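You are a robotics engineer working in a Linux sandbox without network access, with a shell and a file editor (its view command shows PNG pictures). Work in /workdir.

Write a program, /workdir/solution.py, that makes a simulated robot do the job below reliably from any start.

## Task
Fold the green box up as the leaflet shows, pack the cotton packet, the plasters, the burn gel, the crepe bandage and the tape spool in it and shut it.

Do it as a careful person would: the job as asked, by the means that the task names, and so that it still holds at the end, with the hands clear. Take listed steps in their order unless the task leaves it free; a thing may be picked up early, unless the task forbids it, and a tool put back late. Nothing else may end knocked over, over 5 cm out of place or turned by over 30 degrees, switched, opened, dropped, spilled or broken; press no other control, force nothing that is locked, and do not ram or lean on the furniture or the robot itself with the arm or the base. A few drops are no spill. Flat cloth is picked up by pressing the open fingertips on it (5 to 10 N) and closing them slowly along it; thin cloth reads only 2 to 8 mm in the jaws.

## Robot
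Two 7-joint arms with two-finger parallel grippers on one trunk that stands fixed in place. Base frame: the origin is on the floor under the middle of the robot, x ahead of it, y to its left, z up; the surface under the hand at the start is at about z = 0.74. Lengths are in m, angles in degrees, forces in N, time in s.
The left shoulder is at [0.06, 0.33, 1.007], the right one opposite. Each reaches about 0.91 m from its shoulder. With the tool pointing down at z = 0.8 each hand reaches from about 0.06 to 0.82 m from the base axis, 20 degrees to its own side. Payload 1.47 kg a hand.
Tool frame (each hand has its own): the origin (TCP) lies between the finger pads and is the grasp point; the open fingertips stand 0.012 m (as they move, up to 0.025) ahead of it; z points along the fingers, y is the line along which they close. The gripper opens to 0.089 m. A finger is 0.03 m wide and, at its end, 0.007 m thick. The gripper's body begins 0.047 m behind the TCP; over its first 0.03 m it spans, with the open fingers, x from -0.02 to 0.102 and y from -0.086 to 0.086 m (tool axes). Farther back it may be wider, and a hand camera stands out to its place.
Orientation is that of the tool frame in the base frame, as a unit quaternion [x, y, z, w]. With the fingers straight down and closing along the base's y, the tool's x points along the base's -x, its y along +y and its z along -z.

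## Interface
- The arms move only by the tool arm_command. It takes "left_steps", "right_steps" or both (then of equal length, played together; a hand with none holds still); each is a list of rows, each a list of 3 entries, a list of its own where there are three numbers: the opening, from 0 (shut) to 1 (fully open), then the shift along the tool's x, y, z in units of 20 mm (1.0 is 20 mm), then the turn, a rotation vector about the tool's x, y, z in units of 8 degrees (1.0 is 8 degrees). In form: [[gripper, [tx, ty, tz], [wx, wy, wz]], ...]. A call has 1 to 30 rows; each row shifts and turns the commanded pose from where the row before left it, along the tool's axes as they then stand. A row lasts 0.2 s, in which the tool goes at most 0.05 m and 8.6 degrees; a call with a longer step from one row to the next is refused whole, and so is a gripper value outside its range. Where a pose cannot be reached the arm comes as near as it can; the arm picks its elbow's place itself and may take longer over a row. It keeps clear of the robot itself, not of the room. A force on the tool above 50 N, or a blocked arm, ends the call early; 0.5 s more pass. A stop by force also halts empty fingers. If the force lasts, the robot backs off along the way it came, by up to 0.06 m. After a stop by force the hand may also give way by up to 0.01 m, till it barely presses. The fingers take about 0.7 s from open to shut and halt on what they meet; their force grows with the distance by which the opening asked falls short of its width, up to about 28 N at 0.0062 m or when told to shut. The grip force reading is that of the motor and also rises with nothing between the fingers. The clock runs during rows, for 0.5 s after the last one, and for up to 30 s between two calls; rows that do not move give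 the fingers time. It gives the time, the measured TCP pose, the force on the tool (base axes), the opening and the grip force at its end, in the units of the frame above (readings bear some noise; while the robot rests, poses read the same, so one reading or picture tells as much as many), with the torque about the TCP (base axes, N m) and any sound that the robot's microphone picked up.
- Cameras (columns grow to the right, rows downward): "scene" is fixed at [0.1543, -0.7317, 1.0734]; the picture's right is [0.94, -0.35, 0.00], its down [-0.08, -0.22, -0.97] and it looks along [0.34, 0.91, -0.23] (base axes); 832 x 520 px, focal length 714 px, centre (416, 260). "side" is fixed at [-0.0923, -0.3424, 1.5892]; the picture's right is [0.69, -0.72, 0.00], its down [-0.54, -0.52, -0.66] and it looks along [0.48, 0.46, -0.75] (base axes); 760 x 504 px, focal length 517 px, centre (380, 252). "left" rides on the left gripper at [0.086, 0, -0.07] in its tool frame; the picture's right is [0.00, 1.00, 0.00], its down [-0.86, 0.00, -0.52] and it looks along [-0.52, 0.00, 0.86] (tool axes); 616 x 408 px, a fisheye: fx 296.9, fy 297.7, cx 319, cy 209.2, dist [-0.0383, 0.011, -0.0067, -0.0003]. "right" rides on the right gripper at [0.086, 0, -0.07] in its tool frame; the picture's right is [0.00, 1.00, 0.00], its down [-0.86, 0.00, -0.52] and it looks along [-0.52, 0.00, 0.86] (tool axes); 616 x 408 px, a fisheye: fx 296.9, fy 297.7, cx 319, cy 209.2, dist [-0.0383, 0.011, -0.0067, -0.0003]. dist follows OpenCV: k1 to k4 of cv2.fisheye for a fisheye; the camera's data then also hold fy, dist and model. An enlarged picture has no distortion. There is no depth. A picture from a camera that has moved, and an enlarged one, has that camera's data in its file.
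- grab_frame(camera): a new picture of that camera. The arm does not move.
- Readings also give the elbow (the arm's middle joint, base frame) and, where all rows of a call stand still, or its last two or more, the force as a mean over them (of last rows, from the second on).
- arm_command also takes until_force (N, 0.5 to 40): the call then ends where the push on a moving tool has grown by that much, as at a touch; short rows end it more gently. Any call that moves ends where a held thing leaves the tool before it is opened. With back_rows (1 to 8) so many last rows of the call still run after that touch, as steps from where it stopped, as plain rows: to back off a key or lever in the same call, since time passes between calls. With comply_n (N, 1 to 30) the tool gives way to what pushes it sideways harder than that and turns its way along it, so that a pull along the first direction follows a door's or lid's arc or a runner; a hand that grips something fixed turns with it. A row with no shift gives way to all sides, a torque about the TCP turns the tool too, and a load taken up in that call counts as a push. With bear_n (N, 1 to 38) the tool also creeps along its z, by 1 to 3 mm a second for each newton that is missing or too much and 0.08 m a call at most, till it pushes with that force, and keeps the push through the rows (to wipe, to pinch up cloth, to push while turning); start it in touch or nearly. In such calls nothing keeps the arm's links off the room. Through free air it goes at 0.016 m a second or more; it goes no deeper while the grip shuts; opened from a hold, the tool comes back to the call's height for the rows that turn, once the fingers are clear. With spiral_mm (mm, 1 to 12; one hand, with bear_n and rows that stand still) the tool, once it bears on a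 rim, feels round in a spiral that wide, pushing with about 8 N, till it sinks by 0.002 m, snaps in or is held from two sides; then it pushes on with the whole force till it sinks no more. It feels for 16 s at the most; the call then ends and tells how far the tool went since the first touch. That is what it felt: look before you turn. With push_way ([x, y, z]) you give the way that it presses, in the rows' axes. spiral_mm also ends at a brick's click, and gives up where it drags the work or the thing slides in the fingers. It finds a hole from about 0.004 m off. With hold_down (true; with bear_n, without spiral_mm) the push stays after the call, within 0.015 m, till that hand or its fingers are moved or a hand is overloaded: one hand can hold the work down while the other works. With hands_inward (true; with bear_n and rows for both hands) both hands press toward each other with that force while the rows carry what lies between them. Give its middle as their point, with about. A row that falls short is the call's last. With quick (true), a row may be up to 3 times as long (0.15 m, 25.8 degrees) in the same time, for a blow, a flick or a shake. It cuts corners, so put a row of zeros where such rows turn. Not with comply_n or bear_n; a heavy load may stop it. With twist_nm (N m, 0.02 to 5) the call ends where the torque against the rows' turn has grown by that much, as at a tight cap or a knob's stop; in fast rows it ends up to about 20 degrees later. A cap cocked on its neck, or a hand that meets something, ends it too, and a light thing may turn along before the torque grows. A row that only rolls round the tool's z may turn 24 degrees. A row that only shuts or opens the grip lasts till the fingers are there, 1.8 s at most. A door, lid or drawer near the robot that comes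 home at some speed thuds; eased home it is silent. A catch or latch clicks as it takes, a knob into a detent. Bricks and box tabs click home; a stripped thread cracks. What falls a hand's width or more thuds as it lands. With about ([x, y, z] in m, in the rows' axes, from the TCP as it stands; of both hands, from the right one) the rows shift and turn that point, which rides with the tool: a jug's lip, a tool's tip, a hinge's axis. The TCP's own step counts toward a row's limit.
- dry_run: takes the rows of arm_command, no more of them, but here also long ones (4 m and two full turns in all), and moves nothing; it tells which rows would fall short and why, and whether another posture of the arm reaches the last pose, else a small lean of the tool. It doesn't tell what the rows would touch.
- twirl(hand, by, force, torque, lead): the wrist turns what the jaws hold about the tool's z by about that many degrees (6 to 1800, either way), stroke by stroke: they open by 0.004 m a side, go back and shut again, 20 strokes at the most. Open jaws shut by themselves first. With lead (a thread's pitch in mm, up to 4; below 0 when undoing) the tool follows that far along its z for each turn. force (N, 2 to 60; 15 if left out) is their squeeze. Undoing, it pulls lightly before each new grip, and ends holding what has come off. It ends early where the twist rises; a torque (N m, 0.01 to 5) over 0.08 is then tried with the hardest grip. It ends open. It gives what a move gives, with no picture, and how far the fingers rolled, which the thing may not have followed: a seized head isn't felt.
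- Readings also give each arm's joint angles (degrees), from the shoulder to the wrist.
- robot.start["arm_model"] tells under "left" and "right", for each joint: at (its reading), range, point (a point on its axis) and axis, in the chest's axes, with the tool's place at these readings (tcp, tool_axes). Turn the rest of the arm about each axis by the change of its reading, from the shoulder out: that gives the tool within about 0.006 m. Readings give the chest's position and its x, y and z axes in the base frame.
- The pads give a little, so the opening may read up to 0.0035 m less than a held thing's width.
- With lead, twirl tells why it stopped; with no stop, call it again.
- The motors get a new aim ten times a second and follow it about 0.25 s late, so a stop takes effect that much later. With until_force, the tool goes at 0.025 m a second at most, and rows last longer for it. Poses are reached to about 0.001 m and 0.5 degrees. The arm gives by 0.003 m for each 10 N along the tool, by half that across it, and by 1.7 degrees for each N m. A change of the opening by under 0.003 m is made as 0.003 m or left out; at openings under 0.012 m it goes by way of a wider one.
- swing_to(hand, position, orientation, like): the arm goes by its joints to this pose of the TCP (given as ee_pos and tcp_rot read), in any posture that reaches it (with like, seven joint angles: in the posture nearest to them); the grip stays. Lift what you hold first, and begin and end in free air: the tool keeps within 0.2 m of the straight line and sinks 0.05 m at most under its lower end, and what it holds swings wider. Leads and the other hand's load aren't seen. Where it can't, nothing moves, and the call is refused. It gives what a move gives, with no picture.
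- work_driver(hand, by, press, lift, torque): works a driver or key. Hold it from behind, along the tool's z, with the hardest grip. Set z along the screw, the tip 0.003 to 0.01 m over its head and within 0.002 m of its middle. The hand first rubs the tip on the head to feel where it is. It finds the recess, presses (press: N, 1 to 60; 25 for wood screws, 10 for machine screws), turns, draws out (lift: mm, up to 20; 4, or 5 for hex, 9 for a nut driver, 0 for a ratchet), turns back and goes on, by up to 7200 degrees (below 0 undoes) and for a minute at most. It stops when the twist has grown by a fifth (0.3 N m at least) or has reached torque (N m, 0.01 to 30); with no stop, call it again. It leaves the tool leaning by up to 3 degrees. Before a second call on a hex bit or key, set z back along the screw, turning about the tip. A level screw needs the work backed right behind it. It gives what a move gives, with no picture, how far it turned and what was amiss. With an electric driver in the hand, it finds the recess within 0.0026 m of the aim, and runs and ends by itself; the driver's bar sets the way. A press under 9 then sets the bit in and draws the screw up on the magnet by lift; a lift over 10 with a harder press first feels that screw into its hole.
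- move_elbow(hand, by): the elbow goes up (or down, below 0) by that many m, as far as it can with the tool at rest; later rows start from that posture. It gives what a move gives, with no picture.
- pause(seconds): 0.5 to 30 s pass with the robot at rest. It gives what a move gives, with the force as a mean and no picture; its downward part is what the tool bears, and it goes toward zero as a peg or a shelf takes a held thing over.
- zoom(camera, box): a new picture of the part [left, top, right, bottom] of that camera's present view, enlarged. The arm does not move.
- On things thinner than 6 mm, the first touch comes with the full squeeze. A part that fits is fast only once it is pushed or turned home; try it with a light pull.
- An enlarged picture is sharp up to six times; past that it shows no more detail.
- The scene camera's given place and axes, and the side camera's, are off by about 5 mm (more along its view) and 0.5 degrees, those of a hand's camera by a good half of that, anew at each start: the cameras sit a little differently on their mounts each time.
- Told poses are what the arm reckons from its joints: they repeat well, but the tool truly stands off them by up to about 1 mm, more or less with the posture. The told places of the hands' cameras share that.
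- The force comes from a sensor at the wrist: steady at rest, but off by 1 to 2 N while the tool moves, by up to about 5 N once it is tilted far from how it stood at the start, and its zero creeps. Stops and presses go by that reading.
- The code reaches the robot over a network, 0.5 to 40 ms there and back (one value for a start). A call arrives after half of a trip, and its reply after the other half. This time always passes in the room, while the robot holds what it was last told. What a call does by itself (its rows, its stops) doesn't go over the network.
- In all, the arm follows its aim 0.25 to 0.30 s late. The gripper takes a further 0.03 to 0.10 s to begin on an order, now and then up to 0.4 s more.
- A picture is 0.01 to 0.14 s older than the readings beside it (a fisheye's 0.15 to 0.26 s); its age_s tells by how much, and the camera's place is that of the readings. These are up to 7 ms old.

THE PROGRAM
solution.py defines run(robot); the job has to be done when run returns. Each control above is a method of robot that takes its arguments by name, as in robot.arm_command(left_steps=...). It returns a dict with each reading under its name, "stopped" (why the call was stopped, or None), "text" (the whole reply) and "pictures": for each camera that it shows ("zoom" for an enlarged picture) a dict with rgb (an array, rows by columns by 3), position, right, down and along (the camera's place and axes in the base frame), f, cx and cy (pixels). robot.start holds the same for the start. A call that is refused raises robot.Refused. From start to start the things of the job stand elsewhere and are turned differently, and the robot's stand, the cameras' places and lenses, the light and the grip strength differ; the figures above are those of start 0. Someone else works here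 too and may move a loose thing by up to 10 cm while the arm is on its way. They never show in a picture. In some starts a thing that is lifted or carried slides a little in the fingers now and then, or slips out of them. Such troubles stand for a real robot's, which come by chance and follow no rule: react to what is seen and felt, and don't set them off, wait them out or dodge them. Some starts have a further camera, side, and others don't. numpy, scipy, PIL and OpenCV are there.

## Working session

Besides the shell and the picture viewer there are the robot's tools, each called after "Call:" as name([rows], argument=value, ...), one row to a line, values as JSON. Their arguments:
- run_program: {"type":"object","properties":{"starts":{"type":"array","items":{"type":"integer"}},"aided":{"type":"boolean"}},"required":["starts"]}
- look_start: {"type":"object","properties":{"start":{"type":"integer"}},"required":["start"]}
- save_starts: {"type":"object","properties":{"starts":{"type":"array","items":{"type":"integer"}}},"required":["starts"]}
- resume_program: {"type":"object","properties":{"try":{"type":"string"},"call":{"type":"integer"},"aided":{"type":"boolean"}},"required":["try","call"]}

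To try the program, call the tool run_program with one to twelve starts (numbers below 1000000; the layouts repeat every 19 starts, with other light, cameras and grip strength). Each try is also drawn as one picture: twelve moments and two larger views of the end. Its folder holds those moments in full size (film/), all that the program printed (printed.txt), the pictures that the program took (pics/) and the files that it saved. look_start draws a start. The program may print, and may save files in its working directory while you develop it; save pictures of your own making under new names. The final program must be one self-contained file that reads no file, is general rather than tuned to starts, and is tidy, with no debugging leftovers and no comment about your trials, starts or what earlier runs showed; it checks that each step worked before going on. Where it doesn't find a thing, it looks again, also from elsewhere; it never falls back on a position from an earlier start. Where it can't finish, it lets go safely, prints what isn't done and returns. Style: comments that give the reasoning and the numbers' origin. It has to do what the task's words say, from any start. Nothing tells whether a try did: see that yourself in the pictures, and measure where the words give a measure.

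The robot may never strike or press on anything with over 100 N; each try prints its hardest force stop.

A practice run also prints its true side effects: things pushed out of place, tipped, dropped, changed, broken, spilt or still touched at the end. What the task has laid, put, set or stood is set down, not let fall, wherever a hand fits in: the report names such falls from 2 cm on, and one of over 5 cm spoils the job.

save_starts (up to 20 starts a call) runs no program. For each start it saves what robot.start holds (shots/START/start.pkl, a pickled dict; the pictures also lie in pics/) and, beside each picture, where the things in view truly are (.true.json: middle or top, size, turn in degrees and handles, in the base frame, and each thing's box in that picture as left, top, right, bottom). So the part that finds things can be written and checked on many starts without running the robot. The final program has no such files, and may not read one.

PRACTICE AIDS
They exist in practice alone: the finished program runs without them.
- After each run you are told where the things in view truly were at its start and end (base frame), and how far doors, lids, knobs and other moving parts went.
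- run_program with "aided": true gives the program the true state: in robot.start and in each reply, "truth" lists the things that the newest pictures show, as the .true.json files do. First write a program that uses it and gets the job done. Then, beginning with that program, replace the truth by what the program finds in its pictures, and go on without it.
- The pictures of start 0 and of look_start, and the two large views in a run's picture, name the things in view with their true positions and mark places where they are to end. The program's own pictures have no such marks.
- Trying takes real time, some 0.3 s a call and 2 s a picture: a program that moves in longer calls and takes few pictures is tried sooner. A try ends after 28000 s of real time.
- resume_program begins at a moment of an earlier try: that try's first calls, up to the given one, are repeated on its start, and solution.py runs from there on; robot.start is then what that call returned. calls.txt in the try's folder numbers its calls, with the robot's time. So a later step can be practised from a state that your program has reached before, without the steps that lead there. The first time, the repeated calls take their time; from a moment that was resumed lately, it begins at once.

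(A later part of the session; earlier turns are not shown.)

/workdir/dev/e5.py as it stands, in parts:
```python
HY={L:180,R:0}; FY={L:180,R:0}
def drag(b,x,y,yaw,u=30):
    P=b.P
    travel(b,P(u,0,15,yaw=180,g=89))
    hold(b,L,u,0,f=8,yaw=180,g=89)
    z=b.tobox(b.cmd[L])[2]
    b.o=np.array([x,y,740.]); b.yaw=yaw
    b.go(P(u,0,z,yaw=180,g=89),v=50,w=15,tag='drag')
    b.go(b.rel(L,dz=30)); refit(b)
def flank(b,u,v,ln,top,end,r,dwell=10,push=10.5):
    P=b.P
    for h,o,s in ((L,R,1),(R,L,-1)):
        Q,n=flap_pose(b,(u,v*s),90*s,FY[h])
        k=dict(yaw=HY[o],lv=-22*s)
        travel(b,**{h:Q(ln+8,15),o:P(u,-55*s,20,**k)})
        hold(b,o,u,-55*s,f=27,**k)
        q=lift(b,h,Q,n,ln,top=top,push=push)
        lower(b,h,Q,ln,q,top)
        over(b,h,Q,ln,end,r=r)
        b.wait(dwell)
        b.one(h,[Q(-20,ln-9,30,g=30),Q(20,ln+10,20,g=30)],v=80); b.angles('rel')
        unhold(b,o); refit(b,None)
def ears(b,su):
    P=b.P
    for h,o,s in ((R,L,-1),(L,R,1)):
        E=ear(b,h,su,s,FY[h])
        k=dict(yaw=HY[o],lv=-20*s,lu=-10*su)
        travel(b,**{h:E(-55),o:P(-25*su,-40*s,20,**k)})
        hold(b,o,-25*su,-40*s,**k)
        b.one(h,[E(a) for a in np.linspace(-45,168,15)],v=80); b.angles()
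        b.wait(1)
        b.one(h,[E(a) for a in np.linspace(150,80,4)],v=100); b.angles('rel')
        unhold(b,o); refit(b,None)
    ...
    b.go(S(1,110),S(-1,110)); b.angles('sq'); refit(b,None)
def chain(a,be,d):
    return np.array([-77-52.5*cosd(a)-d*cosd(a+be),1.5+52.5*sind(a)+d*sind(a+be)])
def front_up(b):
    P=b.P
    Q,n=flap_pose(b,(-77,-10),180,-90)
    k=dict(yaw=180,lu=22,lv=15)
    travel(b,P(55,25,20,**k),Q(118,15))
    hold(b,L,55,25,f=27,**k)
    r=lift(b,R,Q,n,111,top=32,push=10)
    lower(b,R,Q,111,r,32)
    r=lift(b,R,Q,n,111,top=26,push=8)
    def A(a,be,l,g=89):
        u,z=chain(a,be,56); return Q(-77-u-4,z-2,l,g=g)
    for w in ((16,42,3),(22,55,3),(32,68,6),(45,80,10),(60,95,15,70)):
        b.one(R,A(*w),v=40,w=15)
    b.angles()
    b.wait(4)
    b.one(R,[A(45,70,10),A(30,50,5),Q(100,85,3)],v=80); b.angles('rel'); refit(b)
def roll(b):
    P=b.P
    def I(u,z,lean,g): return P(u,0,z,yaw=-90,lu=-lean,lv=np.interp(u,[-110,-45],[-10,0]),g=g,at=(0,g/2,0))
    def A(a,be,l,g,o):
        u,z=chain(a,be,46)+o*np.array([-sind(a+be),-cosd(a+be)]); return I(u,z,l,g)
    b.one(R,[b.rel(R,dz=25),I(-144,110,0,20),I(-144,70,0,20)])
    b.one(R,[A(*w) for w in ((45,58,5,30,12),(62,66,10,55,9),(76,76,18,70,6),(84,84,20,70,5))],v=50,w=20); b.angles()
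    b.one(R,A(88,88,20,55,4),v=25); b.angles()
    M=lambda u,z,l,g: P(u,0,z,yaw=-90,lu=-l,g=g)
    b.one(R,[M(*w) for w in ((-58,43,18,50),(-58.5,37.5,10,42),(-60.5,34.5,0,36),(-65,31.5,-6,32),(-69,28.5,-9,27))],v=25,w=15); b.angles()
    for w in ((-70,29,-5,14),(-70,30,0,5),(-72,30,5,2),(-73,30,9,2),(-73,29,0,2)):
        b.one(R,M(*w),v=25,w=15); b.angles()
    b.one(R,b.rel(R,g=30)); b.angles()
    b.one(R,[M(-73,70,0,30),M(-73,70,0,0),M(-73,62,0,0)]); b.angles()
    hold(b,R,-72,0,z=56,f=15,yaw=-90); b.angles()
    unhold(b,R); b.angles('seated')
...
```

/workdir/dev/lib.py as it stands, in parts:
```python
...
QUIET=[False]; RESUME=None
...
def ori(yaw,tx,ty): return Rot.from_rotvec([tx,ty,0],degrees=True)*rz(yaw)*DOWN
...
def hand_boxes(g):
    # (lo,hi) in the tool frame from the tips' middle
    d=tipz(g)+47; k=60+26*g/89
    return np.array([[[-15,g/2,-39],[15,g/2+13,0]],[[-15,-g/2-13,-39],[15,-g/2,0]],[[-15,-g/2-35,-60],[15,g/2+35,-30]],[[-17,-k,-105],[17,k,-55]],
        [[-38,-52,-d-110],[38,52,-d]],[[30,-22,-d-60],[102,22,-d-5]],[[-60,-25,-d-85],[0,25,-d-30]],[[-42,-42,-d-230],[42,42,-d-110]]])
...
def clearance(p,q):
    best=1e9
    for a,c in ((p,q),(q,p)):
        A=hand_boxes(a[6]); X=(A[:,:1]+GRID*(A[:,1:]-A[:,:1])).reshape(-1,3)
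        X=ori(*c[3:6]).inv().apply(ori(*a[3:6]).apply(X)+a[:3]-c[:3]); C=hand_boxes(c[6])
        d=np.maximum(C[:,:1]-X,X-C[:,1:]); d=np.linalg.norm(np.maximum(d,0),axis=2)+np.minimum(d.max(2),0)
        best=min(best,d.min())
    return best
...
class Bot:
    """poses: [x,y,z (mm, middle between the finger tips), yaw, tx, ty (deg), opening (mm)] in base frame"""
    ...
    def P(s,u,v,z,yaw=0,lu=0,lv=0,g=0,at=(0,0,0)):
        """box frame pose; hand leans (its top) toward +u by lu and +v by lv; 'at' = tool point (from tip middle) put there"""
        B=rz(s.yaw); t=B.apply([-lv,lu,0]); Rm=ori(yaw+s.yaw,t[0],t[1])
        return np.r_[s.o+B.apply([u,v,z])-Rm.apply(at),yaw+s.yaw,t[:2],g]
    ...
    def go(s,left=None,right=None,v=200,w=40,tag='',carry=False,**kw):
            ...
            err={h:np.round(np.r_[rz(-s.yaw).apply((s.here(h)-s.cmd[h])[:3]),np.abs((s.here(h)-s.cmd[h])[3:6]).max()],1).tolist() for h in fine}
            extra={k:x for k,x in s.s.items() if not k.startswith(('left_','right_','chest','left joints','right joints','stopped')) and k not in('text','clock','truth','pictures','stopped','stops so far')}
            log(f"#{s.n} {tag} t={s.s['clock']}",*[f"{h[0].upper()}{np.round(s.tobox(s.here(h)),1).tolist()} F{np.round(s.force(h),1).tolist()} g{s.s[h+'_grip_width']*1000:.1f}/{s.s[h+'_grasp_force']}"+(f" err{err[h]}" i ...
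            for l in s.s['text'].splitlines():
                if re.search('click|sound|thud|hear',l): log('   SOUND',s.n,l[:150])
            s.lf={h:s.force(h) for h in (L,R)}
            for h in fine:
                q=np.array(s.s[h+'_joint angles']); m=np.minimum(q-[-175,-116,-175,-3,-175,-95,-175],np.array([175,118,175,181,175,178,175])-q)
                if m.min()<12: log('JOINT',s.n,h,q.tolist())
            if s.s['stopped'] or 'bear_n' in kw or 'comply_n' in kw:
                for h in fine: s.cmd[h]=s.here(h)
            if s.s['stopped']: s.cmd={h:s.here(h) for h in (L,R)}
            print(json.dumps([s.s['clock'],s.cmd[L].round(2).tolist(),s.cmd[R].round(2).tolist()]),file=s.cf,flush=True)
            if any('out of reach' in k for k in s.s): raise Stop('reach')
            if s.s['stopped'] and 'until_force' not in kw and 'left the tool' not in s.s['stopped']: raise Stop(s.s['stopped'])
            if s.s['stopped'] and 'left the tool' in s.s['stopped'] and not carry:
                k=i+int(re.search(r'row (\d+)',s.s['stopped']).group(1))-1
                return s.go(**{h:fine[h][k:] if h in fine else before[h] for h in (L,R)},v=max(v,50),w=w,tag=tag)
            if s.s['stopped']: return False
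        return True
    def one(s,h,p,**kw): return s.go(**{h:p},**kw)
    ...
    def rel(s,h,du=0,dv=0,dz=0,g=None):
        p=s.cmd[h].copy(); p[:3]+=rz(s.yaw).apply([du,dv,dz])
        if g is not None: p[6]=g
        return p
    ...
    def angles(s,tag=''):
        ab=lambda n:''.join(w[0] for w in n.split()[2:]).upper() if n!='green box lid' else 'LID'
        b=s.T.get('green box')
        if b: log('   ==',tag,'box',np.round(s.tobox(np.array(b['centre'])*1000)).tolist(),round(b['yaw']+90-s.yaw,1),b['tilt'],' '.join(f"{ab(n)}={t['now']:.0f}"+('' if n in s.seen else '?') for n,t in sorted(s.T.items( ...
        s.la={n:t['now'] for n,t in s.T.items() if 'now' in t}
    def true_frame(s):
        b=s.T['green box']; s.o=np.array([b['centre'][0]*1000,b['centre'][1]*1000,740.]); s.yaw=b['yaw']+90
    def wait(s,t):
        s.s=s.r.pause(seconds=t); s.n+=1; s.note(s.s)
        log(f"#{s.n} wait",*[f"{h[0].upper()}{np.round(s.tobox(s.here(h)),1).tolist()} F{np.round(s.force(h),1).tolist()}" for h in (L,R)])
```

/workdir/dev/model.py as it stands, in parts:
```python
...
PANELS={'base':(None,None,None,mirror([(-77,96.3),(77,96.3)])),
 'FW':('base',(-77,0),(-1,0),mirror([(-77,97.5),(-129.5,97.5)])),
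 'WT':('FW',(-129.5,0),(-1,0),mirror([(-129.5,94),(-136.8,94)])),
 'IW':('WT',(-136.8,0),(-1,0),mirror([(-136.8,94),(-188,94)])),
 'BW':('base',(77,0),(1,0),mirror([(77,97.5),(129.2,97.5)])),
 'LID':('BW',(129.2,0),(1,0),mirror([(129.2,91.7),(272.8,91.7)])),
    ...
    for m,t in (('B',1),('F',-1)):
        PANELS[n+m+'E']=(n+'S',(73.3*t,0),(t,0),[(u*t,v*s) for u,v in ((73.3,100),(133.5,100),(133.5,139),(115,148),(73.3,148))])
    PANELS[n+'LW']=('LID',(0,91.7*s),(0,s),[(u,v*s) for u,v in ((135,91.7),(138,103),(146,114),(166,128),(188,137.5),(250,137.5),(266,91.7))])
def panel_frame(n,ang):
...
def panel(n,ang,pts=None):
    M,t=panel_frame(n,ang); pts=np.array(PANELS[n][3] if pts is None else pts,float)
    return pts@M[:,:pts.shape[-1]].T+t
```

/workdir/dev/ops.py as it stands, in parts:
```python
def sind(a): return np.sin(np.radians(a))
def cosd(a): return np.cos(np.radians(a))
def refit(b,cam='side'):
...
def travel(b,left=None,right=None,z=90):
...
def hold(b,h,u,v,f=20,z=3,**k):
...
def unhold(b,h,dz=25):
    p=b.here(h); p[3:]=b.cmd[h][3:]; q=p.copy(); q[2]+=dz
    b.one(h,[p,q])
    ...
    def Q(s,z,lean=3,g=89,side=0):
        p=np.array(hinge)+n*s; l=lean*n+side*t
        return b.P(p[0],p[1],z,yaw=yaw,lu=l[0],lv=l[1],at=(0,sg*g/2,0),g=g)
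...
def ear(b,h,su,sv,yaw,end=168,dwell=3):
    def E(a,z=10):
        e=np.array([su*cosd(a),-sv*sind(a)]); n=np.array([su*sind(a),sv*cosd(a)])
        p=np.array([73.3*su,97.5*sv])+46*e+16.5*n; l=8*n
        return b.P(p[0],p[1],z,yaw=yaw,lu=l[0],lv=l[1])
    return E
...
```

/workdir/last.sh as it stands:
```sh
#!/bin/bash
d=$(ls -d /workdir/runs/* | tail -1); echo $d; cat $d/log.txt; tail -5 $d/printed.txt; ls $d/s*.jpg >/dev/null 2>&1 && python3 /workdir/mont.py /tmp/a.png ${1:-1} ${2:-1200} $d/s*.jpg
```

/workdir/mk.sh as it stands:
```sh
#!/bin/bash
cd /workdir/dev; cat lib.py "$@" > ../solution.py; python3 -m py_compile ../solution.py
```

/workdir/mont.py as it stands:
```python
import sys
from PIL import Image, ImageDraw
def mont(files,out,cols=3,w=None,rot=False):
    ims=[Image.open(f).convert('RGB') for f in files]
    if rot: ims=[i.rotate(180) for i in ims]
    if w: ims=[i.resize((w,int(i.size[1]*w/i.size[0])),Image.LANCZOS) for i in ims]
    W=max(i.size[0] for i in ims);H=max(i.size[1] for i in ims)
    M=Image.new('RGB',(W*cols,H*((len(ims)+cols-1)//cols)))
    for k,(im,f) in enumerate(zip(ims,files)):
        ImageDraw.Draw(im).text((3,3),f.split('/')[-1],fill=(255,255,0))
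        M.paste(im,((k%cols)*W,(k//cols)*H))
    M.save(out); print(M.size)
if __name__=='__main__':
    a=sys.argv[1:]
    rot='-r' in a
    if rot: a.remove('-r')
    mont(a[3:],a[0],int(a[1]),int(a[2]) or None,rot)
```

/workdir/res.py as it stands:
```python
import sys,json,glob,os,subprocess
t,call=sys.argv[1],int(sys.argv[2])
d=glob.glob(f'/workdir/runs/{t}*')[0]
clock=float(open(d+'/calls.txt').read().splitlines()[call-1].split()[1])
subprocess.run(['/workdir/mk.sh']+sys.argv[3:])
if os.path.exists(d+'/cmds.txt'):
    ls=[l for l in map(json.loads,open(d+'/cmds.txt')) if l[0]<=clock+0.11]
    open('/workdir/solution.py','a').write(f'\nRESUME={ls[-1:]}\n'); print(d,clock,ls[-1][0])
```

View /tmp/a.png

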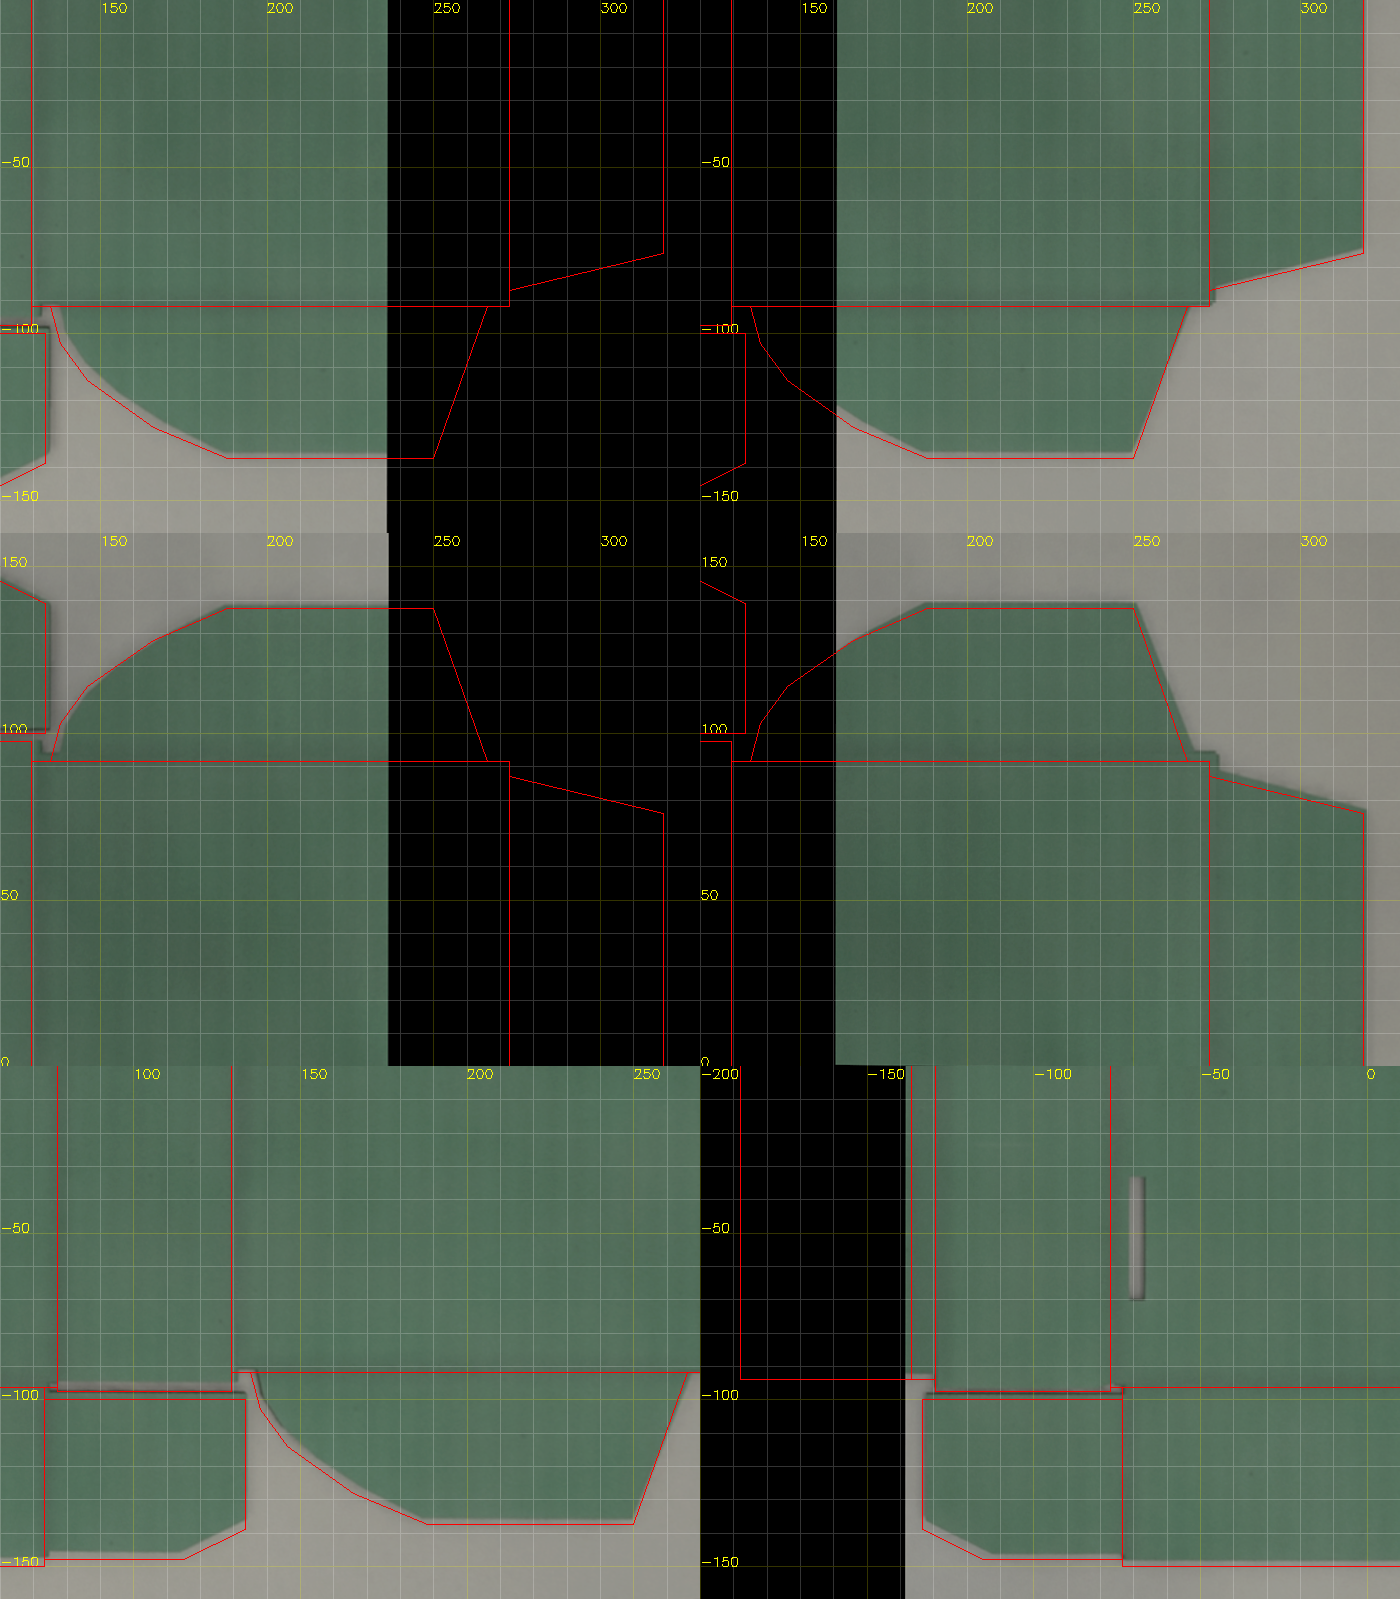

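```bash
cd /workdir && sed -i 's/((135,91.7),(138,103),(146,114),(166,128),(188,137.5),(250,137.5),(266,91.7))/((136,91.7),(139.5,103),(147,112.5),(166,127),(188,137.5),(250,137.5),(267,91.7))/; s/97\.5/96.5/g; s/(133.5,139),(115,148)/(133.5,137.5),(113,148)/' dev/model.py && cat > /tmp/w/h.py <<'E'
import os,sys; os.chdir('/tmp/w'); sys.path.insert(0,'/workdir')
from tools import *
for f in ('lib','model','ops'): exec(open(f'/workdir/dev/{f}.py').read())
b=Bot.__new__(Bot); b.o=np.array([0,0,0.]); b.yaw=0; P=b.P
def samples(n):
    poly=np.array(PANELS[n][3],np.float32); lo,hi=poly.min(0),poly.max(0)
    g=[(u,v) for u in np.linspace(lo[0],hi[0],int((hi[0]-lo[0])/3)+2) for v in np.linspace(lo[1],hi[1],int((hi[1]-lo[1])/3)+2)]
    return np.array([p for p in g if cv2.pointPolygonTest(poly,(float(p[0]),float(p[1])),True)>-.1])
SM={n:samples(n) for n in PANELS}
def pclear(p,ang,parts=slice(2,None),lim=20):
    out={}; C=hand_boxes(p[6])[parts]
    for n in PANELS:
        X=ori(*p[3:6]).inv().apply(panel(n,ang,SM[n])-p[:3])
        d=np.maximum(C[:,:1]-X,X-C[:,1:]); d=np.linalg.norm(np.maximum(d,0),axis=2)+np.minimum(d.max(2),0)
        if d.min()<lim: out[n]=int(round(d.min()-1.5))
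    return out
def draw(items,out='/tmp/a.png',views=((0,2),),ur=(-200,330),zr=(-10,290),k=1.2,cols=3):
    ims=[]
    for ang,poses in items:
      for i,j in views:
        r0=ur if i==0 else (-265,265); r1=zr if j==2 else (-150,150)
        im=np.full((int((r1[1]-r1[0])*k),int((r0[1]-r0[0])*k),3),255,np.uint8)
        px=lambda X:np.c_[(X[:,i]-r0[0])*k,(r1[1]-X[:,j])*k].round().astype(np.int32)
        for p,c in zip(poses,((0,0,200),(200,0,0))):
            for lo,hi in hand_boxes(p[6]):
                X=ori(*p[3:6]).apply(lo+np.array(list(np.ndindex(2,2,2)))*(hi-lo))+p[:3]
                cv2.polylines(im,[cv2.convexHull(px(X))],True,c,1,cv2.LINE_AA)
        for n in PANELS: cv2.polylines(im,[px(panel(n,ang))],True,(0,130,0),1,cv2.LINE_AA)
        ims.append(im)
    ims+=[ims[0]*0+255]*(-len(ims)%cols)
    Image.fromarray(np.vstack([np.hstack(ims[i:i+cols]) for i in range(0,len(ims),cols)])).save(out)
E
cat > /tmp/w/t3.py <<'E'
from h import *
ang=dict(LS=90,RS=90,LBE=-33,RBE=-33,LFE=-33,RFE=90)
E=ear(b,L,-1,1,180); path=[E(a) for a in np.linspace(-55,168,12)]
print([pclear(p,dict(ang,LFE=a)) for p,a in zip(path,np.linspace(-55,168,12))])
for yaw in (0,30,45,-180,-135):
  for u,v,lu,lv in ((30,-20,10,-10),(40,-20,20,-5),(45,-25,20,0),(40,-10,20,-10),(30,-25,10,-15)):
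    H=P(u,v,7,yaw=yaw,lu=lu,lv=lv)
    print(yaw,u,v,lu,lv,min(int(clearance(p,H)) for p in path),pclear(H,ang))
E
cd /tmp/w && python3 t3.py
```

```text
[{'LS': 10, 'LFE': -8}, {'LS': 13, 'LFE': -11}, {'LFE': -11}, {'LFE': -9}, {'LFE': -6}, {'LFE': -3}, {'LFE': -1}, {'LS': 10, 'LFE': 4}, {'LS': 11, 'LFE': -4}, {'LS': 11, 'LFE': -9}, {'LS': 5, 'LFE': -12}, {'LS': -7, 'LFE': -12}]
0 30 -20 10 -10 -4 {'RS': 5, 'RBE': 14}
0 40 -20 20 -5 -2 {'RS': 10, 'RBE': 10}
0 45 -25 20 0 -3 {'RS': 10, 'RBE': 10}
0 40 -10 20 -10 -2 {'RS': 14, 'RBE': 15}
0 30 -25 10 -15 2 {'RS': -6, 'RBE': 3}
30 30 -20 10 -10 -3 {'RS': 4, 'RBE': 13}
30 40 -20 20 -5 -3 {'RS': 10, 'RBE': 10}
30 45 -25 20 0 -3 {'RS': 10, 'RBE': 10}
30 40 -10 20 -10 -5 {'base': 18, 'BW': 18, 'RS': 13, 'RBE': 14}
30 30 -25 10 -15 3 {'RS': -4, 'RBE': 4}
45 30 -20 10 -10 -4 {'RS': 7, 'RBE': 11}
45 40 -20 20 -5 -2 {'RS': 11, 'RBE': 12}
45 45 -25 20 0 -2 {'RS': 17, 'RBE': 18}
45 40 -10 20 -10 -3 {'base': 18, 'BW': 17, 'RS': 11, 'RBE': 12}
45 30 -25 10 -15 2 {'RS': 0, 'RBE': 2}
-180 30 -20 10 -10 -3 {'RS': 5, 'RBE': 14}
-180 40 -20 20 -5 -2 {'RS': 10, 'RBE': 10}
-180 45 -25 20 0 -2 {'RS': 10, 'RBE': 10}
-180 40 -10 20 -10 -2 {'RS': 14, 'RBE': 15}
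-180 30 -25 10 -15 2 {'RS': -6, 'RBE': 3}
-135 30 -20 10 -10 -4 {'RS': 7, 'RBE': 11}
-135 40 -20 20 -5 -2 {'RS': 11, 'RBE': 12}
-135 45 -25 20 0 -2 {'RS': 17, 'RBE': 18}
-135 40 -10 20 -10 -3 {'base': 18, 'BW': 17, 'RS': 11, 'RBE': 12}
-135 30 -25 10 -15 2 {'RS': 0, 'RBE': 2}
```

```bash
cd /tmp/w && cat > t3.py <<'E'
from h import *
for su in (-1,1):
  ang=dict(LS=90,RS=90,LBE=-33,RBE=-33 if su<0 else 90,LFE=-33 if su<0 else 90,RFE=90,FW=90*(su>0),WT=90*(su>0),IW=90*(su>0))
  res=[]
  for ly in (0,180,270):
    def E(a,z=25):
        e=np.array([su*cosd(a),-sind(a)]); n=np.array([su*sind(a),cosd(a)])
        p=np.array([73.3*su,97.5])+46*e+(9 if ly!=270 else 16.5)*n; l=3*n
        return b.P(p[0],p[1],z,yaw=ly,lu=l[0],lv=l[1])
    path=[E(a) for a in (90,130,150,168)]
    for yaw in (0,55,-90):
      for u,v,lu,lv in ((30,-20,10,-10),(40,-20,20,-5),(45,-25,20,0),(30,-25,10,-15),(20,-25,0,-20),(30,-35,10,0),(10,-35,0,-10)):
        H=P(-su*u,v,5,yaw=yaw,lu=-su*lu,lv=lv); pc=pclear(H,ang); pc.pop('base',0)
        c=min(int(clearance(p,H)) for p in path); res.append((min([c]+list(pc.values())),ly,yaw,u,v,lu,lv,c,pc))
  for r in sorted(res,key=lambda r:-r[0])[:12]: print(su,r)
E
python3 t3.py
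```

```text
-1 (18, 0, 55, 45, -25, 20, 0, 22, {'BW': 18})
-1 (17, 0, -90, 45, -25, 20, 0, 17, {'BW': 18})
-1 (16, 270, 55, 45, -25, 20, 0, 16, {'BW': 18})
-1 (15, 0, -90, 40, -20, 20, -5, 15, {'BW': 17})
-1 (14, 270, -90, 45, -25, 20, 0, 14, {'BW': 18})
-1 (13, 0, 55, 40, -20, 20, -5, 18, {'BW': 17, 'RS': 13, 'RBE': 13})
-1 (13, 270, 55, 40, -20, 20, -5, 13, {'BW': 17, 'RS': 13, 'RBE': 13})
-1 (11, 270, -90, 40, -20, 20, -5, 11, {'BW': 17})
-1 (7, 0, 0, 40, -20, 20, -5, 7, {'RS': 10, 'RBE': 10})
-1 (7, 180, 0, 40, -20, 20, -5, 7, {'RS': 10, 'RBE': 10})
-1 (5, 0, 0, 30, -20, 10, -10, 5, {'RS': 5, 'RBE': 13})
-1 (5, 0, 55, 30, -35, 10, 0, 5, {'RS': 12, 'RBE': 12})
1 (4, 0, 0, 30, -20, 10, -10, 5, {'FW': 4, 'WT': 4, 'IW': 5, 'RS': 5, 'RFE': 5})
1 (4, 180, 0, 30, -20, 10, -10, 5, {'FW': 4, 'WT': 4, 'IW': 5, 'RS': 5, 'RFE': 5})
1 (1, 270, 0, 30, -20, 10, -10, 1, {'FW': 4, 'WT': 4, 'IW': 5, 'RS': 5, 'RFE': 5})
1 (0, 0, 0, 30, -35, 10, 0, 6, {'FW': 14, 'WT': 12, 'IW': 12, 'RS': 0, 'RFE': 15})
1 (0, 0, 55, 10, -35, 0, -10, 0, {'FW': 10, 'WT': 7, 'IW': 7, 'RS': 2, 'RFE': 17})
1 (0, 180, 0, 30, -35, 10, 0, 6, {'FW': 14, 'WT': 12, 'IW': 12, 'RS': 0, 'RFE': 15})
1 (0, 180, 55, 10, -35, 0, -10, 0, {'FW': 10, 'WT': 7, 'IW': 7, 'RS': 2, 'RFE': 17})
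1 (0, 270, 0, 30, -35, 10, 0, 1, {'FW': 14, 'WT': 12, 'IW': 12, 'RS': 0, 'RFE': 15})
1 (-1, 270, 55, 10, -35, 0, -10, -1, {'FW': 10, 'WT': 7, 'IW': 7, 'RS': 2, 'RFE': 17})
1 (-2, 0, 55, 20, -25, 0, -20, 13, {'FW': 5, 'WT': 5, 'IW': 5, 'RS': -2, 'RFE': 5})
1 (-2, 180, 55, 20, -25, 0, -20, 13, {'FW': 5, 'WT': 5, 'IW': 5, 'RS': -2, 'RFE': 5})
1 (-2, 270, 55, 20, -25, 0, -20, 11, {'FW': 5, 'WT': 5, 'IW': 5, 'RS': -2, 'RFE': 5})
```

```bash
cd /workdir && python3 - <<'E'
s=open('dev/e5.py').read()
s=s.replace("""        k=dict(yaw=HY[o],lv=-22*s)
        travel(b,**{h:Q(ln+8,15),o:P(u,-55*s,20,**k)})
        hold(b,o,u,-55*s,f=27,**k)
""","""        k=dict(yaw=HY[o],lv=-21*s); hv=-55 if o==R else 35
        travel(b,**{h:Q(ln+8,15),o:P(u,hv,20,**k)})
        hold(b,o,u,hv,f=27,**k)
""").replace("HY={L:180,R:0}","HY={L:270,R:0}")
a=s.index("def ears"); c=s.index("def chain")
s=s[:a]+'''def swing(b,h,E):
    b.one(h,[E(a) for a in np.linspace(-45,168,15)],v=80); b.angles()
    b.wait(1)
    b.one(h,[E(a) for a in np.linspace(150,80,4)],v=100); b.angles('rel')
def ears(b):
    P=b.P
    for h,o,s,at,k in ((R,L,-1,(30,30),dict(yaw=270,lv=20,lu=5)),(L,R,1,(50,-25),dict(yaw=-90,lu=20))):
        E=ear(b,h,-1,s,0)
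        travel(b,**{h:E(-60),o:P(*at,20,**k)})
        hold(b,o,*at,**k)
        swing(b,h,E)
        unhold(b,o); refit(b,None)
def square(b):
    S=lambda s,v: b.P(0,s*(v+15),30,yaw=90+180*s,g=89,lv=4*s)
    travel(b,S(1,115),S(-1,115))
    b.go(S(1,96),S(-1,96),v=30,tag='square'); b.angles()
    b.go(S(1,110),S(-1,110)); b.angles('sq'); refit(b,None)
'''+s[c:]
a=s.index("    b.one(R,[M(-73,70,0,30)"); 
s=s[:a]+'''def back_ears(b):
    P=b.P
    unhold(b,L); refit(b,None)
    E=[ear(b,L,1,s,180) for s in (1,-1)]
    travel(b,E[0](-60),P(-73,0,70,g=89))
    hold(b,R,-73,0,z=56,f=20,g=89); b.angles('seated')
    for e in E:
        def e2(a): p=e(a); p[5]+=8; return p
        travel(b,e2(-60)); swing(b,L,e2)
    unhold(b,R); refit(b)
def run(robot):
    b=Bot(robot); P=b.P
    QUIET[0]=True
    b.true_frame(); drag(b,420,200,-12); flank(b,0,96.3,54,42,163,42); ears(b); square(b); front_up(b); QUIET[0]=False; roll(b)
    back_ears(b)
'''
open('dev/e5.py','w').write(s)
E
./mk.sh ops.py e5.py
```

```text
(no output)
```

Call:
run_program(starts=[0], aided=true)

```text
start 0: the program crashed; ended at 148 s after 78 calls; force stops 0; side effects: aid box is still touched; aid box inner is still touched; picture: runs/037_start0/film.png
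truly, at the start (base frame, m): green box middle [0.381, 0.213, 0.741], turned -107.0 degrees; cotton packet middle [0.455, -0.082, 0.761], turned -82.0 degrees; green box inside top [0.383, 0.213, 0.743], turned -107.0 degrees; plasters middle [0.373, -0.172, 0.759], turned -96.0 degrees; burn gel middle [0.265, -0.123, 0.76], turned -86.0 degrees; crepe bandage middle [0.455, -0.178, 0.761], turned -90.0 degrees; tape spool middle [0.358, -0.074, 0.758], turned -90.0 degrees; goods board middle [0.363, -0.124, 0.744], turned -90.0 degrees; green box back wall middle [0.48, 0.183, 0.741], turned to -0.0 degrees (shut 90.0, open 0.0); green box left side middle [0.418, 0.331, 0.741], turned to 0.0 degrees (shut 90.0, open 0.0); green box front wall middle [0.283, 0.244, 0.741], turned to -0.0 degrees (shut 90.0, open 0.0); green box right side middle [0.345, 0.095, 0.741], turned to 0.0 degrees (shut 90.0, open 0.0); green box left back ear middle [0.516, 0.3, 0.741], turned to 0.0 degrees (shut 90.0, open 0.0); green box right back ear middle [0.443, 0.065, 0.741], turned to 0.0 degrees (shut 90.0, open 0.0); green box wall top middle [0.254, 0.253, 0.741], turned to -0.0 degrees (shut 90.0, open 0.0); green box right lid wing middle [0.544, 0.045, 0.741], turned to 0.0 degrees (shut 90.0, open 0.0)
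truly, at the end (base frame, m): green box middle [0.423, 0.205, 0.741], turned -103.0 degrees; cotton packet middle [0.455, -0.082, 0.761], turned -82.0 degrees; green box inside top [0.424, 0.205, 0.743], turned -103.0 degrees; plasters middle [0.373, -0.172, 0.759], turned -96.0 degrees; burn gel middle [0.265, -0.123, 0.76], turned -86.0 degrees; crepe bandage middle [0.455, -0.178, 0.761], turned -90.0 degrees; tape spool middle [0.358, -0.074, 0.758], turned -90.0 degrees; green box back wall middle [0.523, 0.182, 0.741], turned to 0.0 degrees (shut 90.0, open 0.0); green box inner wall middle [0.316, 0.231, 0.804], turned to 12.1 degrees (shut 90.0, open 0.0); green box wall top middle [0.307, 0.233, 0.776], turned to 60.9 degrees (shut 90.0, open 0.0); green box left back ear middle [0.543, 0.294, 0.769], turned to -37.5 degrees (shut 90.0, open 0.0); green box left side middle [0.445, 0.298, 0.768], turned to 91.9 degrees (shut 90.0, open 0.0); green box front wall middle [0.327, 0.228, 0.757], turned to 36.2 degrees (shut 90.0, open 0.0); green box right front ear middle [0.336, 0.158, 0.767], turned to 89.0 degrees (shut 90.0, open 0.0); green box left front ear middle [0.366, 0.287, 0.767], turned to 88.6 degrees (shut 90.0, open 0.0); green box right side middle [0.401, 0.112, 0.768], turned to 91.9 degrees (shut 90.0, open 0.0)
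truly, parts that move: green box back wall turns from 90 (shut) to 0 (open) degrees: -0 at the start, -0.1 to 0.1 on the way, 0 at the end; green box left side turns from 90 (shut) to 0 (open) degrees: 0 at the start, 0 to 157.6 on the way, 91.9 at the end; green box front wall turns from 90 (shut) to 0 (open) degrees: -0 at the start, -0 to 36.2 on the way, 36.2 at the end; green box right side turns from 90 (shut) to 0 (open) degrees: 0 at the start, 0 to 156.1 on the way, 91.9 at the end; green box left back ear turns from 90 (shut) to 0 (open) degrees: 0 at the start, -68 to 0 on the way, -37.5 at the end; green box right back ear turns from 90 (shut) to 0 (open) degrees: 0 at the start, -62.9 to 0 on the way, -34.1 at the end; green box wall top turns from 90 (shut) to 0 (open) degrees: -0 at the start, -0 to 60.9 on the way, 60.9 at the end; green box right lid wing turns from 90 (shut) to 0 (open) degrees: 0 at the start, 0 to 0 on the way, 0 at the end
Traceback (most recent call last):
  File "solution.py", line 303, in run
    b.true_frame(); drag(b,420,200,-12); flank(b,0,96.3,54,42,163,42); ears(b); square(b); front_up(b); QUIET[0]=False; roll(b)
                                                                                           ~~~~~~~~^^^
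  File "solution.py", line 273, in front_up
    b.one(R,A(*w),v=40,w=15)
    ~~~~~^^^^^^^^^^^^^^^^^^^
  File "solution.py", line 110, in one
    def one(s,h,p,**kw): return s.go(**{h:p},**kw)
                                ~~~~^^^^^^^^^^^^^^
  File "solution.py", line 103, in go
    if any('out of reach' in k for k in s.s): raise Stop('reach')
                                              ^^^^^^^^^^^^^^^^^^^
<run_path>.Stop: reach
```

```bash
cd /workdir && ./last.sh
```

```text
/workdir/runs/037_start0
hold left 3 [30.4,0.7,2.7] [-1.6,-0.1,7.2]
frame [417.6,201,740] -13.9
hold right 10 [-0.2,-53.4,3.1] [0,-2.1,24.8]
lift 0 True 42 48 [-0.6,9.4,3.2]
   ==  box [1,2,1] -0.1 0 LS=42
   ==  box [1,2,1] -0.1 0 LS=14
   ==  box [1,2,1] -0.1 0 LBE=-30 LFE=-30 LS=148
   == rel box [1,1,1] -0.1 0 LBE=-38 LFE=-38 LS=94
frame [418.4,201.6,740] -14.0
hold left 25 [0.3,35.6,7.3] [-1.5,-0.5,26]
lift 0 True 42 45 [-0.3,-13.9,6]
   ==  box [1,2,1] 0.0 0 RS=38
   ==  box [1,2,1] 0.0 0 RS=15
   ==  box [2,4,1] 0.0 0 RBE=-31 RFE=-31 RS=148
   == rel box [2,4,1] 0.0 0 LBE=-38 LFE=-38 LS=93 RBE=-34 RFE=-34 RS=93
frame [420.4,205,740] -13.9
hold left 40 [30.5,30.4,7.3] [-0.4,-1.3,18.2]
CLEARANCE  13
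   ==  box [1,0,1] -0.1 0 RFE=163 RS=86
CLEARANCE  14
   == rel box [1,0,1] -0.1 0 LBE=-38 LFE=-38 LS=93 RBE=-34? RFE=89 RS=86
frame [420.8,205,740] -13.7
hold right 49 [49.3,-22.8,3] [-1.2,-1.3,18.8]
   ==  box [0,1,1] -0.3 0 LFE=163 LS=87
   == rel box [0,1,1] -0.3 0 LBE=-38? LFE=89 LS=86 RBE=-34 RFE=89 RS=86
frame [421,206,740] -13.7
   ==  box [0,0,2] -0.3 0 LS=92 RS=92
   == sq box [0,0,2] -0.3 0 LBE=-38 LFE=89 LS=92 RBE=-34 RFE=89 RS=92
frame [420.6,206,740] -13.5
hold left 61 [55.1,25.2,7.7] [-2.1,-0.5,26.7]
lift 0 True 32 96 [-7.8,-2,2.3]
   ==  box [1,0,1] 0.5 0 FW=12 IW=15 WT=20
   ==  box [1,0,1] 0.5 0 FW=0 IW=-0 WT=4
lift 0 True 26 97 [-6.6,0.1,1.3]
   ==  box [3,0,1] 0.5 0 FW=11 IW=12 WT=18
#78  t=147.6 R[-57.5,-9.9,88.5] F[-3.2,0.9,1.2] g88.8/0.5 err[-23.3,0.1,-1.7,2.6]  {'right hand out of reach,approached as far as the arm can': 'row 2 (row 2: the arm would meet the other arm; short by 0.005 m and 1.0 degrees)'}
                                ~~~~^^^^^^^^^^^^^^
  File "solution.py", line 103, in go
    if any('out of reach' in k for k in s.s): raise Stop('reach')
                                              ^^^^^^^^^^^^^^^^^^^
<run_path>.Stop: reach
```

```bash
cd /workdir && sed -n 55,62p runs/037*/calls.txt; python3 - <<'E'
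s=open('dev/lib.py').read()
s=s.replace("s.cmd[R].round(2).tolist()]),file","s.cmd[R].round(2).tolist(),s.s['left_joint angles'],s.s['right_joint angles']]),file")
open('dev/lib.py','w').write(s)
s=open('dev/e5.py').read()
a=s.index("def front_up"); c=s.index("def back_ears")
t=s[a:c].replace("(R,","(L,").replace(",R,",",L,").replace("hold(b,L,55,25","hold(b,R,55,-25").replace("yaw=-90","yaw=270").replace("(-77,-10),180,-90","(-77,0),180,270").replace("yaw=180,lu=22,lv=15","yaw=-90,lu=22,lv=-10").replace("travel(b,P(55,25,20,**k),Q(118,15))","travel(b,Q(118,15),P(55,-25,20,**k))").replace("lv=np.interp(u,[-110,-45],[-10,0]),","")
s=s[:a]+t+s[c:]
open('dev/e5.py','w').write(s)
E
cat > dev/r.py <<'E'
def run(robot):
    b=Bot(robot); refit(b); QUIET[0]=True; front_up(b); QUIET[0]=False; roll(b)
E
python3 res.py 037 57 ops.py e5.py r.py
```

```text
55 118.7 s arm_command
56 120.1 s arm_command
57 121.0 s arm_command
58 125.1 s arm_command
59 126.3 s arm_command
60 127.0 s arm_command
61 127.8 s arm_command
62 129.5 s arm_command
/workdir/runs/037_start0 121.0 121.0
```

Call:
resume_program(try="037_start0", call=57, aided=true)

```text
start 0: the program crashed; ended at 166 s after 32 calls; force stops 1, the hardest at 55 N; side effects: aid box is still touched; aid box inner is still touched; picture: runs/038_start0/film.png
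truly, at the start (base frame, m): green box middle [0.381, 0.213, 0.741], turned -107.0 degrees; cotton packet middle [0.455, -0.082, 0.761], turned -82.0 degrees; green box inside top [0.383, 0.213, 0.743], turned -107.0 degrees; plasters middle [0.373, -0.172, 0.759], turned -96.0 degrees; burn gel middle [0.265, -0.123, 0.76], turned -86.0 degrees; crepe bandage middle [0.455, -0.178, 0.761], turned -90.0 degrees; tape spool middle [0.358, -0.074, 0.758], turned -90.0 degrees; goods board middle [0.363, -0.124, 0.744], turned -90.0 degrees; green box back wall middle [0.48, 0.183, 0.741], turned to -0.0 degrees (shut 90.0, open 0.0); green box left side middle [0.418, 0.331, 0.741], turned to 0.0 degrees (shut 90.0, open 0.0); green box front wall middle [0.283, 0.244, 0.741], turned to -0.0 degrees (shut 90.0, open 0.0); green box right side middle [0.345, 0.095, 0.741], turned to 0.0 degrees (shut 90.0, open 0.0); green box left back ear middle [0.516, 0.3, 0.741], turned to 0.0 degrees (shut 90.0, open 0.0); green box right back ear middle [0.443, 0.065, 0.741], turned to 0.0 degrees (shut 90.0, open 0.0); green box wall top middle [0.254, 0.253, 0.741], turned to -0.0 degrees (shut 90.0, open 0.0); green box right lid wing middle [0.544, 0.045, 0.741], turned to 0.0 degrees (shut 90.0, open 0.0)
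truly, at the end (base frame, m): green box middle [0.445, 0.201, 0.741], turned -105.0 degrees; cotton packet middle [0.455, -0.082, 0.761], turned -82.0 degrees; green box inside top [0.446, 0.2, 0.743], turned -105.0 degrees; plasters middle [0.373, -0.172, 0.759], turned -96.0 degrees; burn gel middle [0.265, -0.123, 0.76], turned -86.0 degrees; crepe bandage middle [0.455, -0.178, 0.761], turned -90.0 degrees; tape spool middle [0.358, -0.074, 0.758], turned -90.0 degrees; green box inner wall middle [0.339, 0.228, 0.785], turned to 3.0 degrees (shut 90.0, open 0.0); green box wall top middle [0.324, 0.232, 0.76], turned to 103.8 degrees (shut 90.0, open 0.0); green box front wall middle [0.346, 0.227, 0.749], turned to 17.4 degrees (shut 90.0, open 0.0); green box back wall middle [0.545, 0.174, 0.742], turned to 0.2 degrees (shut 90.0, open 0.0); green box left front ear middle [0.39, 0.283, 0.767], turned to 89.1 degrees (shut 90.0, open 0.0); green box right front ear middle [0.357, 0.155, 0.767], turned to 89.6 degrees (shut 90.0, open 0.0); green box right side middle [0.421, 0.108, 0.768], turned to 91.7 degrees (shut 90.0, open 0.0); green box right back ear middle [0.511, 0.067, 0.768], turned to -34.0 degrees (shut 90.0, open 0.0); green box left side middle [0.469, 0.293, 0.768], turned to 91.7 degrees (shut 90.0, open 0.0)
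truly, parts that move: green box back wall turns from 90 (shut) to 0 (open) degrees: -0 at the start, -0.1 to 0.2 on the way, 0.2 at the end; green box left side turns from 90 (shut) to 0 (open) degrees: 0 at the start, 0 to 157.6 on the way, 91.7 at the end; green box front wall turns from 90 (shut) to 0 (open) degrees: -0 at the start, -0 to 58.6 on the way, 17.4 at the end; green box right side turns from 90 (shut) to 0 (open) degrees: 0 at the start, 0 to 156.1 on the way, 91.7 at the end; green box left back ear turns from 90 (shut) to 0 (open) degrees: 0 at the start, -68 to 0 on the way, -37.5 at the end; green box right back ear turns from 90 (shut) to 0 (open) degrees: 0 at the start, -62.9 to 0 on the way, -34 at the end; green box wall top turns from 90 (shut) to 0 (open) degrees: -0 at the start, -0 to 122 on the way, 103.8 at the end; green box right lid wing turns from 90 (shut) to 0 (open) degrees: 0 at the start, 0 to 0 on the way, 0 at the end
Traceback (most recent call last):
  File "solution.py", line 306, in run
    b=Bot(robot); refit(b); QUIET[0]=True; front_up(b); QUIET[0]=False; roll(b)
                                                                        ~~~~^^^
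  File "solution.py", line 288, in roll
    b.one(L,M(*w),v=25,w=15); b.angles()
    ~~~~~^^^^^^^^^^^^^^^^^^^
  File "solution.py", line 110, in one
    def one(s,h,p,**kw): return s.go(**{h:p},**kw)
                                ~~~~^^^^^^^^^^^^^^
  File "solution.py", line 104, in go
    if s.s['stopped'] and 'until_force' not in kw and 'left the tool' not in s.s['stopped']: raise Stop(s.s['stopped'])
                                                                                             ^^^^^^^^^^^^^^^^^^^^^^^^^^
<run_path>.Stop: stopped in row 2 (left hand): the force on the tool passed its limit at 55 N (the readings are from after the stop); the commanded pose is now the measured one
```

```bash
cd /workdir && ./last.sh
```

```text
/workdir/runs/038_start0
frame [420.6,206,740] -13.5
JOINT 2 left [31,-22,-14.1,179,-16.2,20.2,109]
hold right 6 [54.1,-23.4,5.4] [-0.5,0.6,25]
JOINT 7 left [31.8,-14,-14.8,176.7,-14.8,14.9,107.9]
JOINT 8 left [32,-14.3,-14.8,176.5,-14.6,15.6,107.7]
JOINT 9 left [31.9,-18.4,-14.6,176.1,-14.3,20.2,107.3]
JOINT 10 left [32,-22.1,-14.4,175.1,-13.6,24.9,106.9]
JOINT 11 left [32.1,-24.8,-14.2,173.7,-13,28.8,106.4]
JOINT 12 left [32.3,-25.8,-14.1,171.7,-12.3,31.8,105.9]
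lift 0 True 32 99 [-7,2.2,2.5]
   ==  box [2,2,1] -0.5 0 FW=13 IW=15 LBE=-38? LFE=89 LS=92 RBE=-34 RFE=89 RS=92 WT=20
JOINT 13 left [29.8,-19.1,-12.5,179.1,-14.8,17.1,108.1]
   ==  box [2,2,1] -0.5 0 FW=0 IW=-1 WT=3
JOINT 14 left [30.6,-14.1,-13,176.7,-13.4,14.7,107]
JOINT 15 left [30.8,-13.9,-13,176.4,-13.1,15.1,106.9]
JOINT 16 left [30.7,-17.2,-12.9,176.1,-12.9,18.8,106.5]
JOINT 17 left [32.4,-20.7,-15.3,175.5,-14.7,22.8,107.5]
JOINT 18 left [32.6,-23.1,-15.1,174.4,-14.1,26.4,107.1]
JOINT 19 left [32.8,-24.7,-14.9,173,-13.5,29.3,106.7]
lift 0 True 26 99 [-6.4,1.9,1.2]
   ==  box [3,2,1] -0.5 0 FW=11 IW=12 WT=18
JOINT 20 left [33.2,-25.6,-14.9,170,-12.5,33,106]
CLEARANCE  15
CLEARANCE  5
   ==  box [3,2,1] -0.5 0 FW=59 IW=11 WT=88
CLEARANCE  12
JOINT 26 left [32,-38.1,-13.1,172.8,-12.5,42.1,106.7]
   == rel box [3,2,1] -0.5 0 FW=30 IW=2 LBE=-38? LFE=89 LS=92 RBE=-34 RFE=89 RS=92 WT=50
frame [424,206.6,740] -14.3
#28  t=157.1 L[-155.2,0.8,70.9] F[-0.5,0.1,1.2] g20.1/0.0  
JOINT 28 left [32.5,-39.8,-13.8,173.3,-12.4,46.5,106.1]
#29  t=159.9 L[-73.1,0.9,57.1] F[-2.9,1.8,3.9] g70.5/1.8 err[-1.7,0.9,0.9,0.3]  
JOINT 29 left [21,-22.8,-7.1,176.9,-22.9,6.4,111.8]
   ==  box [0,0,1] 0.3 0 FW=28 IW=7 WT=100
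#30  t=161.6 L[-67,0.3,52.5] F[-16.9,4.4,16.1] g58.5/9.8 err[-7.9,0.3,0.8,1.8]  
JOINT 30 left [23.1,-20.8,-8.5,174.6,-21.4,8.5,110.7]
   ==  box [1,0,1] 0.3 0 FW=35 IW=2 LFE=96 RFE=96 WT=117
#31  t=165.1 L[-75.6,0.5,39.6] F[-20.9,0.4,37] g32.4/15.5 err[-6.6,0.5,11.1,2]  
   ==  box [4,-1,1] -0.7 0 IW=-3 LFE=101 RFE=101 WT=122
#32  t=166.0 L[-78.3,1,39.5] F[0.8,0.7,0.4] g21.3/0.0 R[59.3,-25.6,6.5] F[0,-0.1,5.1] g0.0/22.8 stopped in row 2 (left hand): the force on the tool passed its limit at 55 N (the readings are from after the stop) 
                                ~~~~^^^^^^^^^^^^^^
  File "solution.py", line 104, in go
    if s.s['stopped'] and 'until_force' not in kw and 'left the tool' not in s.s['stopped']: raise Stop(s.s['stopped'])
                                                                                             ^^^^^^^^^^^^^^^^^^^^^^^^^^
<run_path>.Stop: stopped in row 2 (left hand): the force on the tool passed its limit at 55 N (the readings are from after the stop); the commanded pose is now the measured one
```

```bash
cd /workdir && python3 - <<'E'
s=open('dev/e5.py').read()
a=s.index("    def A(a,be,l,g,o):"); c=s.index("    for w in ((-70,29,-5,14)")
s=s[:a]+'''    def A(a,be,d,l,g,o=2):
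        u,z=chain(a,be,d)+o*np.array([-sind(a+be),-cosd(a+be)]); return I(u-6,z-6*sind(l),l,g)
    b.one(L,[b.rel(L,dz=25),I(-146,110,0,20),I(-160,60,0,20),I(-160,30,0,20)])
    b.one(L,[A(a,55,4,l,20) for a,l in ((45,3),(60,6),(75,10),(86,10))],v=50); b.angles()
    b.wait(4)
    b.one(L,[I(-128,52,8,20),I(-118,68,8,30)],v=80); b.angles()
    for w in ((62,64,30,10,45),(72,76,30,15,60),(80,86,30,20,60),(88,88,30,20,38)):
        b.one(L,A(*w),v=30,w=20); b.angles()
    M=lambda u,z,l,g: P(u,0,z,yaw=270,lu=-l,g=g)
    for w in ((-62,44,18,38),(-62.5,39.5,10,34),(-64,36,0,30),(-66.5,33,-6,27),(-69,30,-9,24)):
        b.one(L,M(*w),v=25,w=15); b.angles()
'''+s[c:]
open('dev/e5.py','w').write(s)
s=open('dev/lib.py').read().replace("m.min()<12","(m<[8,8,8,1.5,8,8,8]).any()")
open('dev/lib.py','w').write(s)
E
cat > dev/r.py <<'E'
def run(robot):
    b=Bot(robot); refit(b); roll(b)
E
python3 res.py 038 83 ops.py e5.py r.py
```

```text
/workdir/runs/038_start0 155.4 155.4
```

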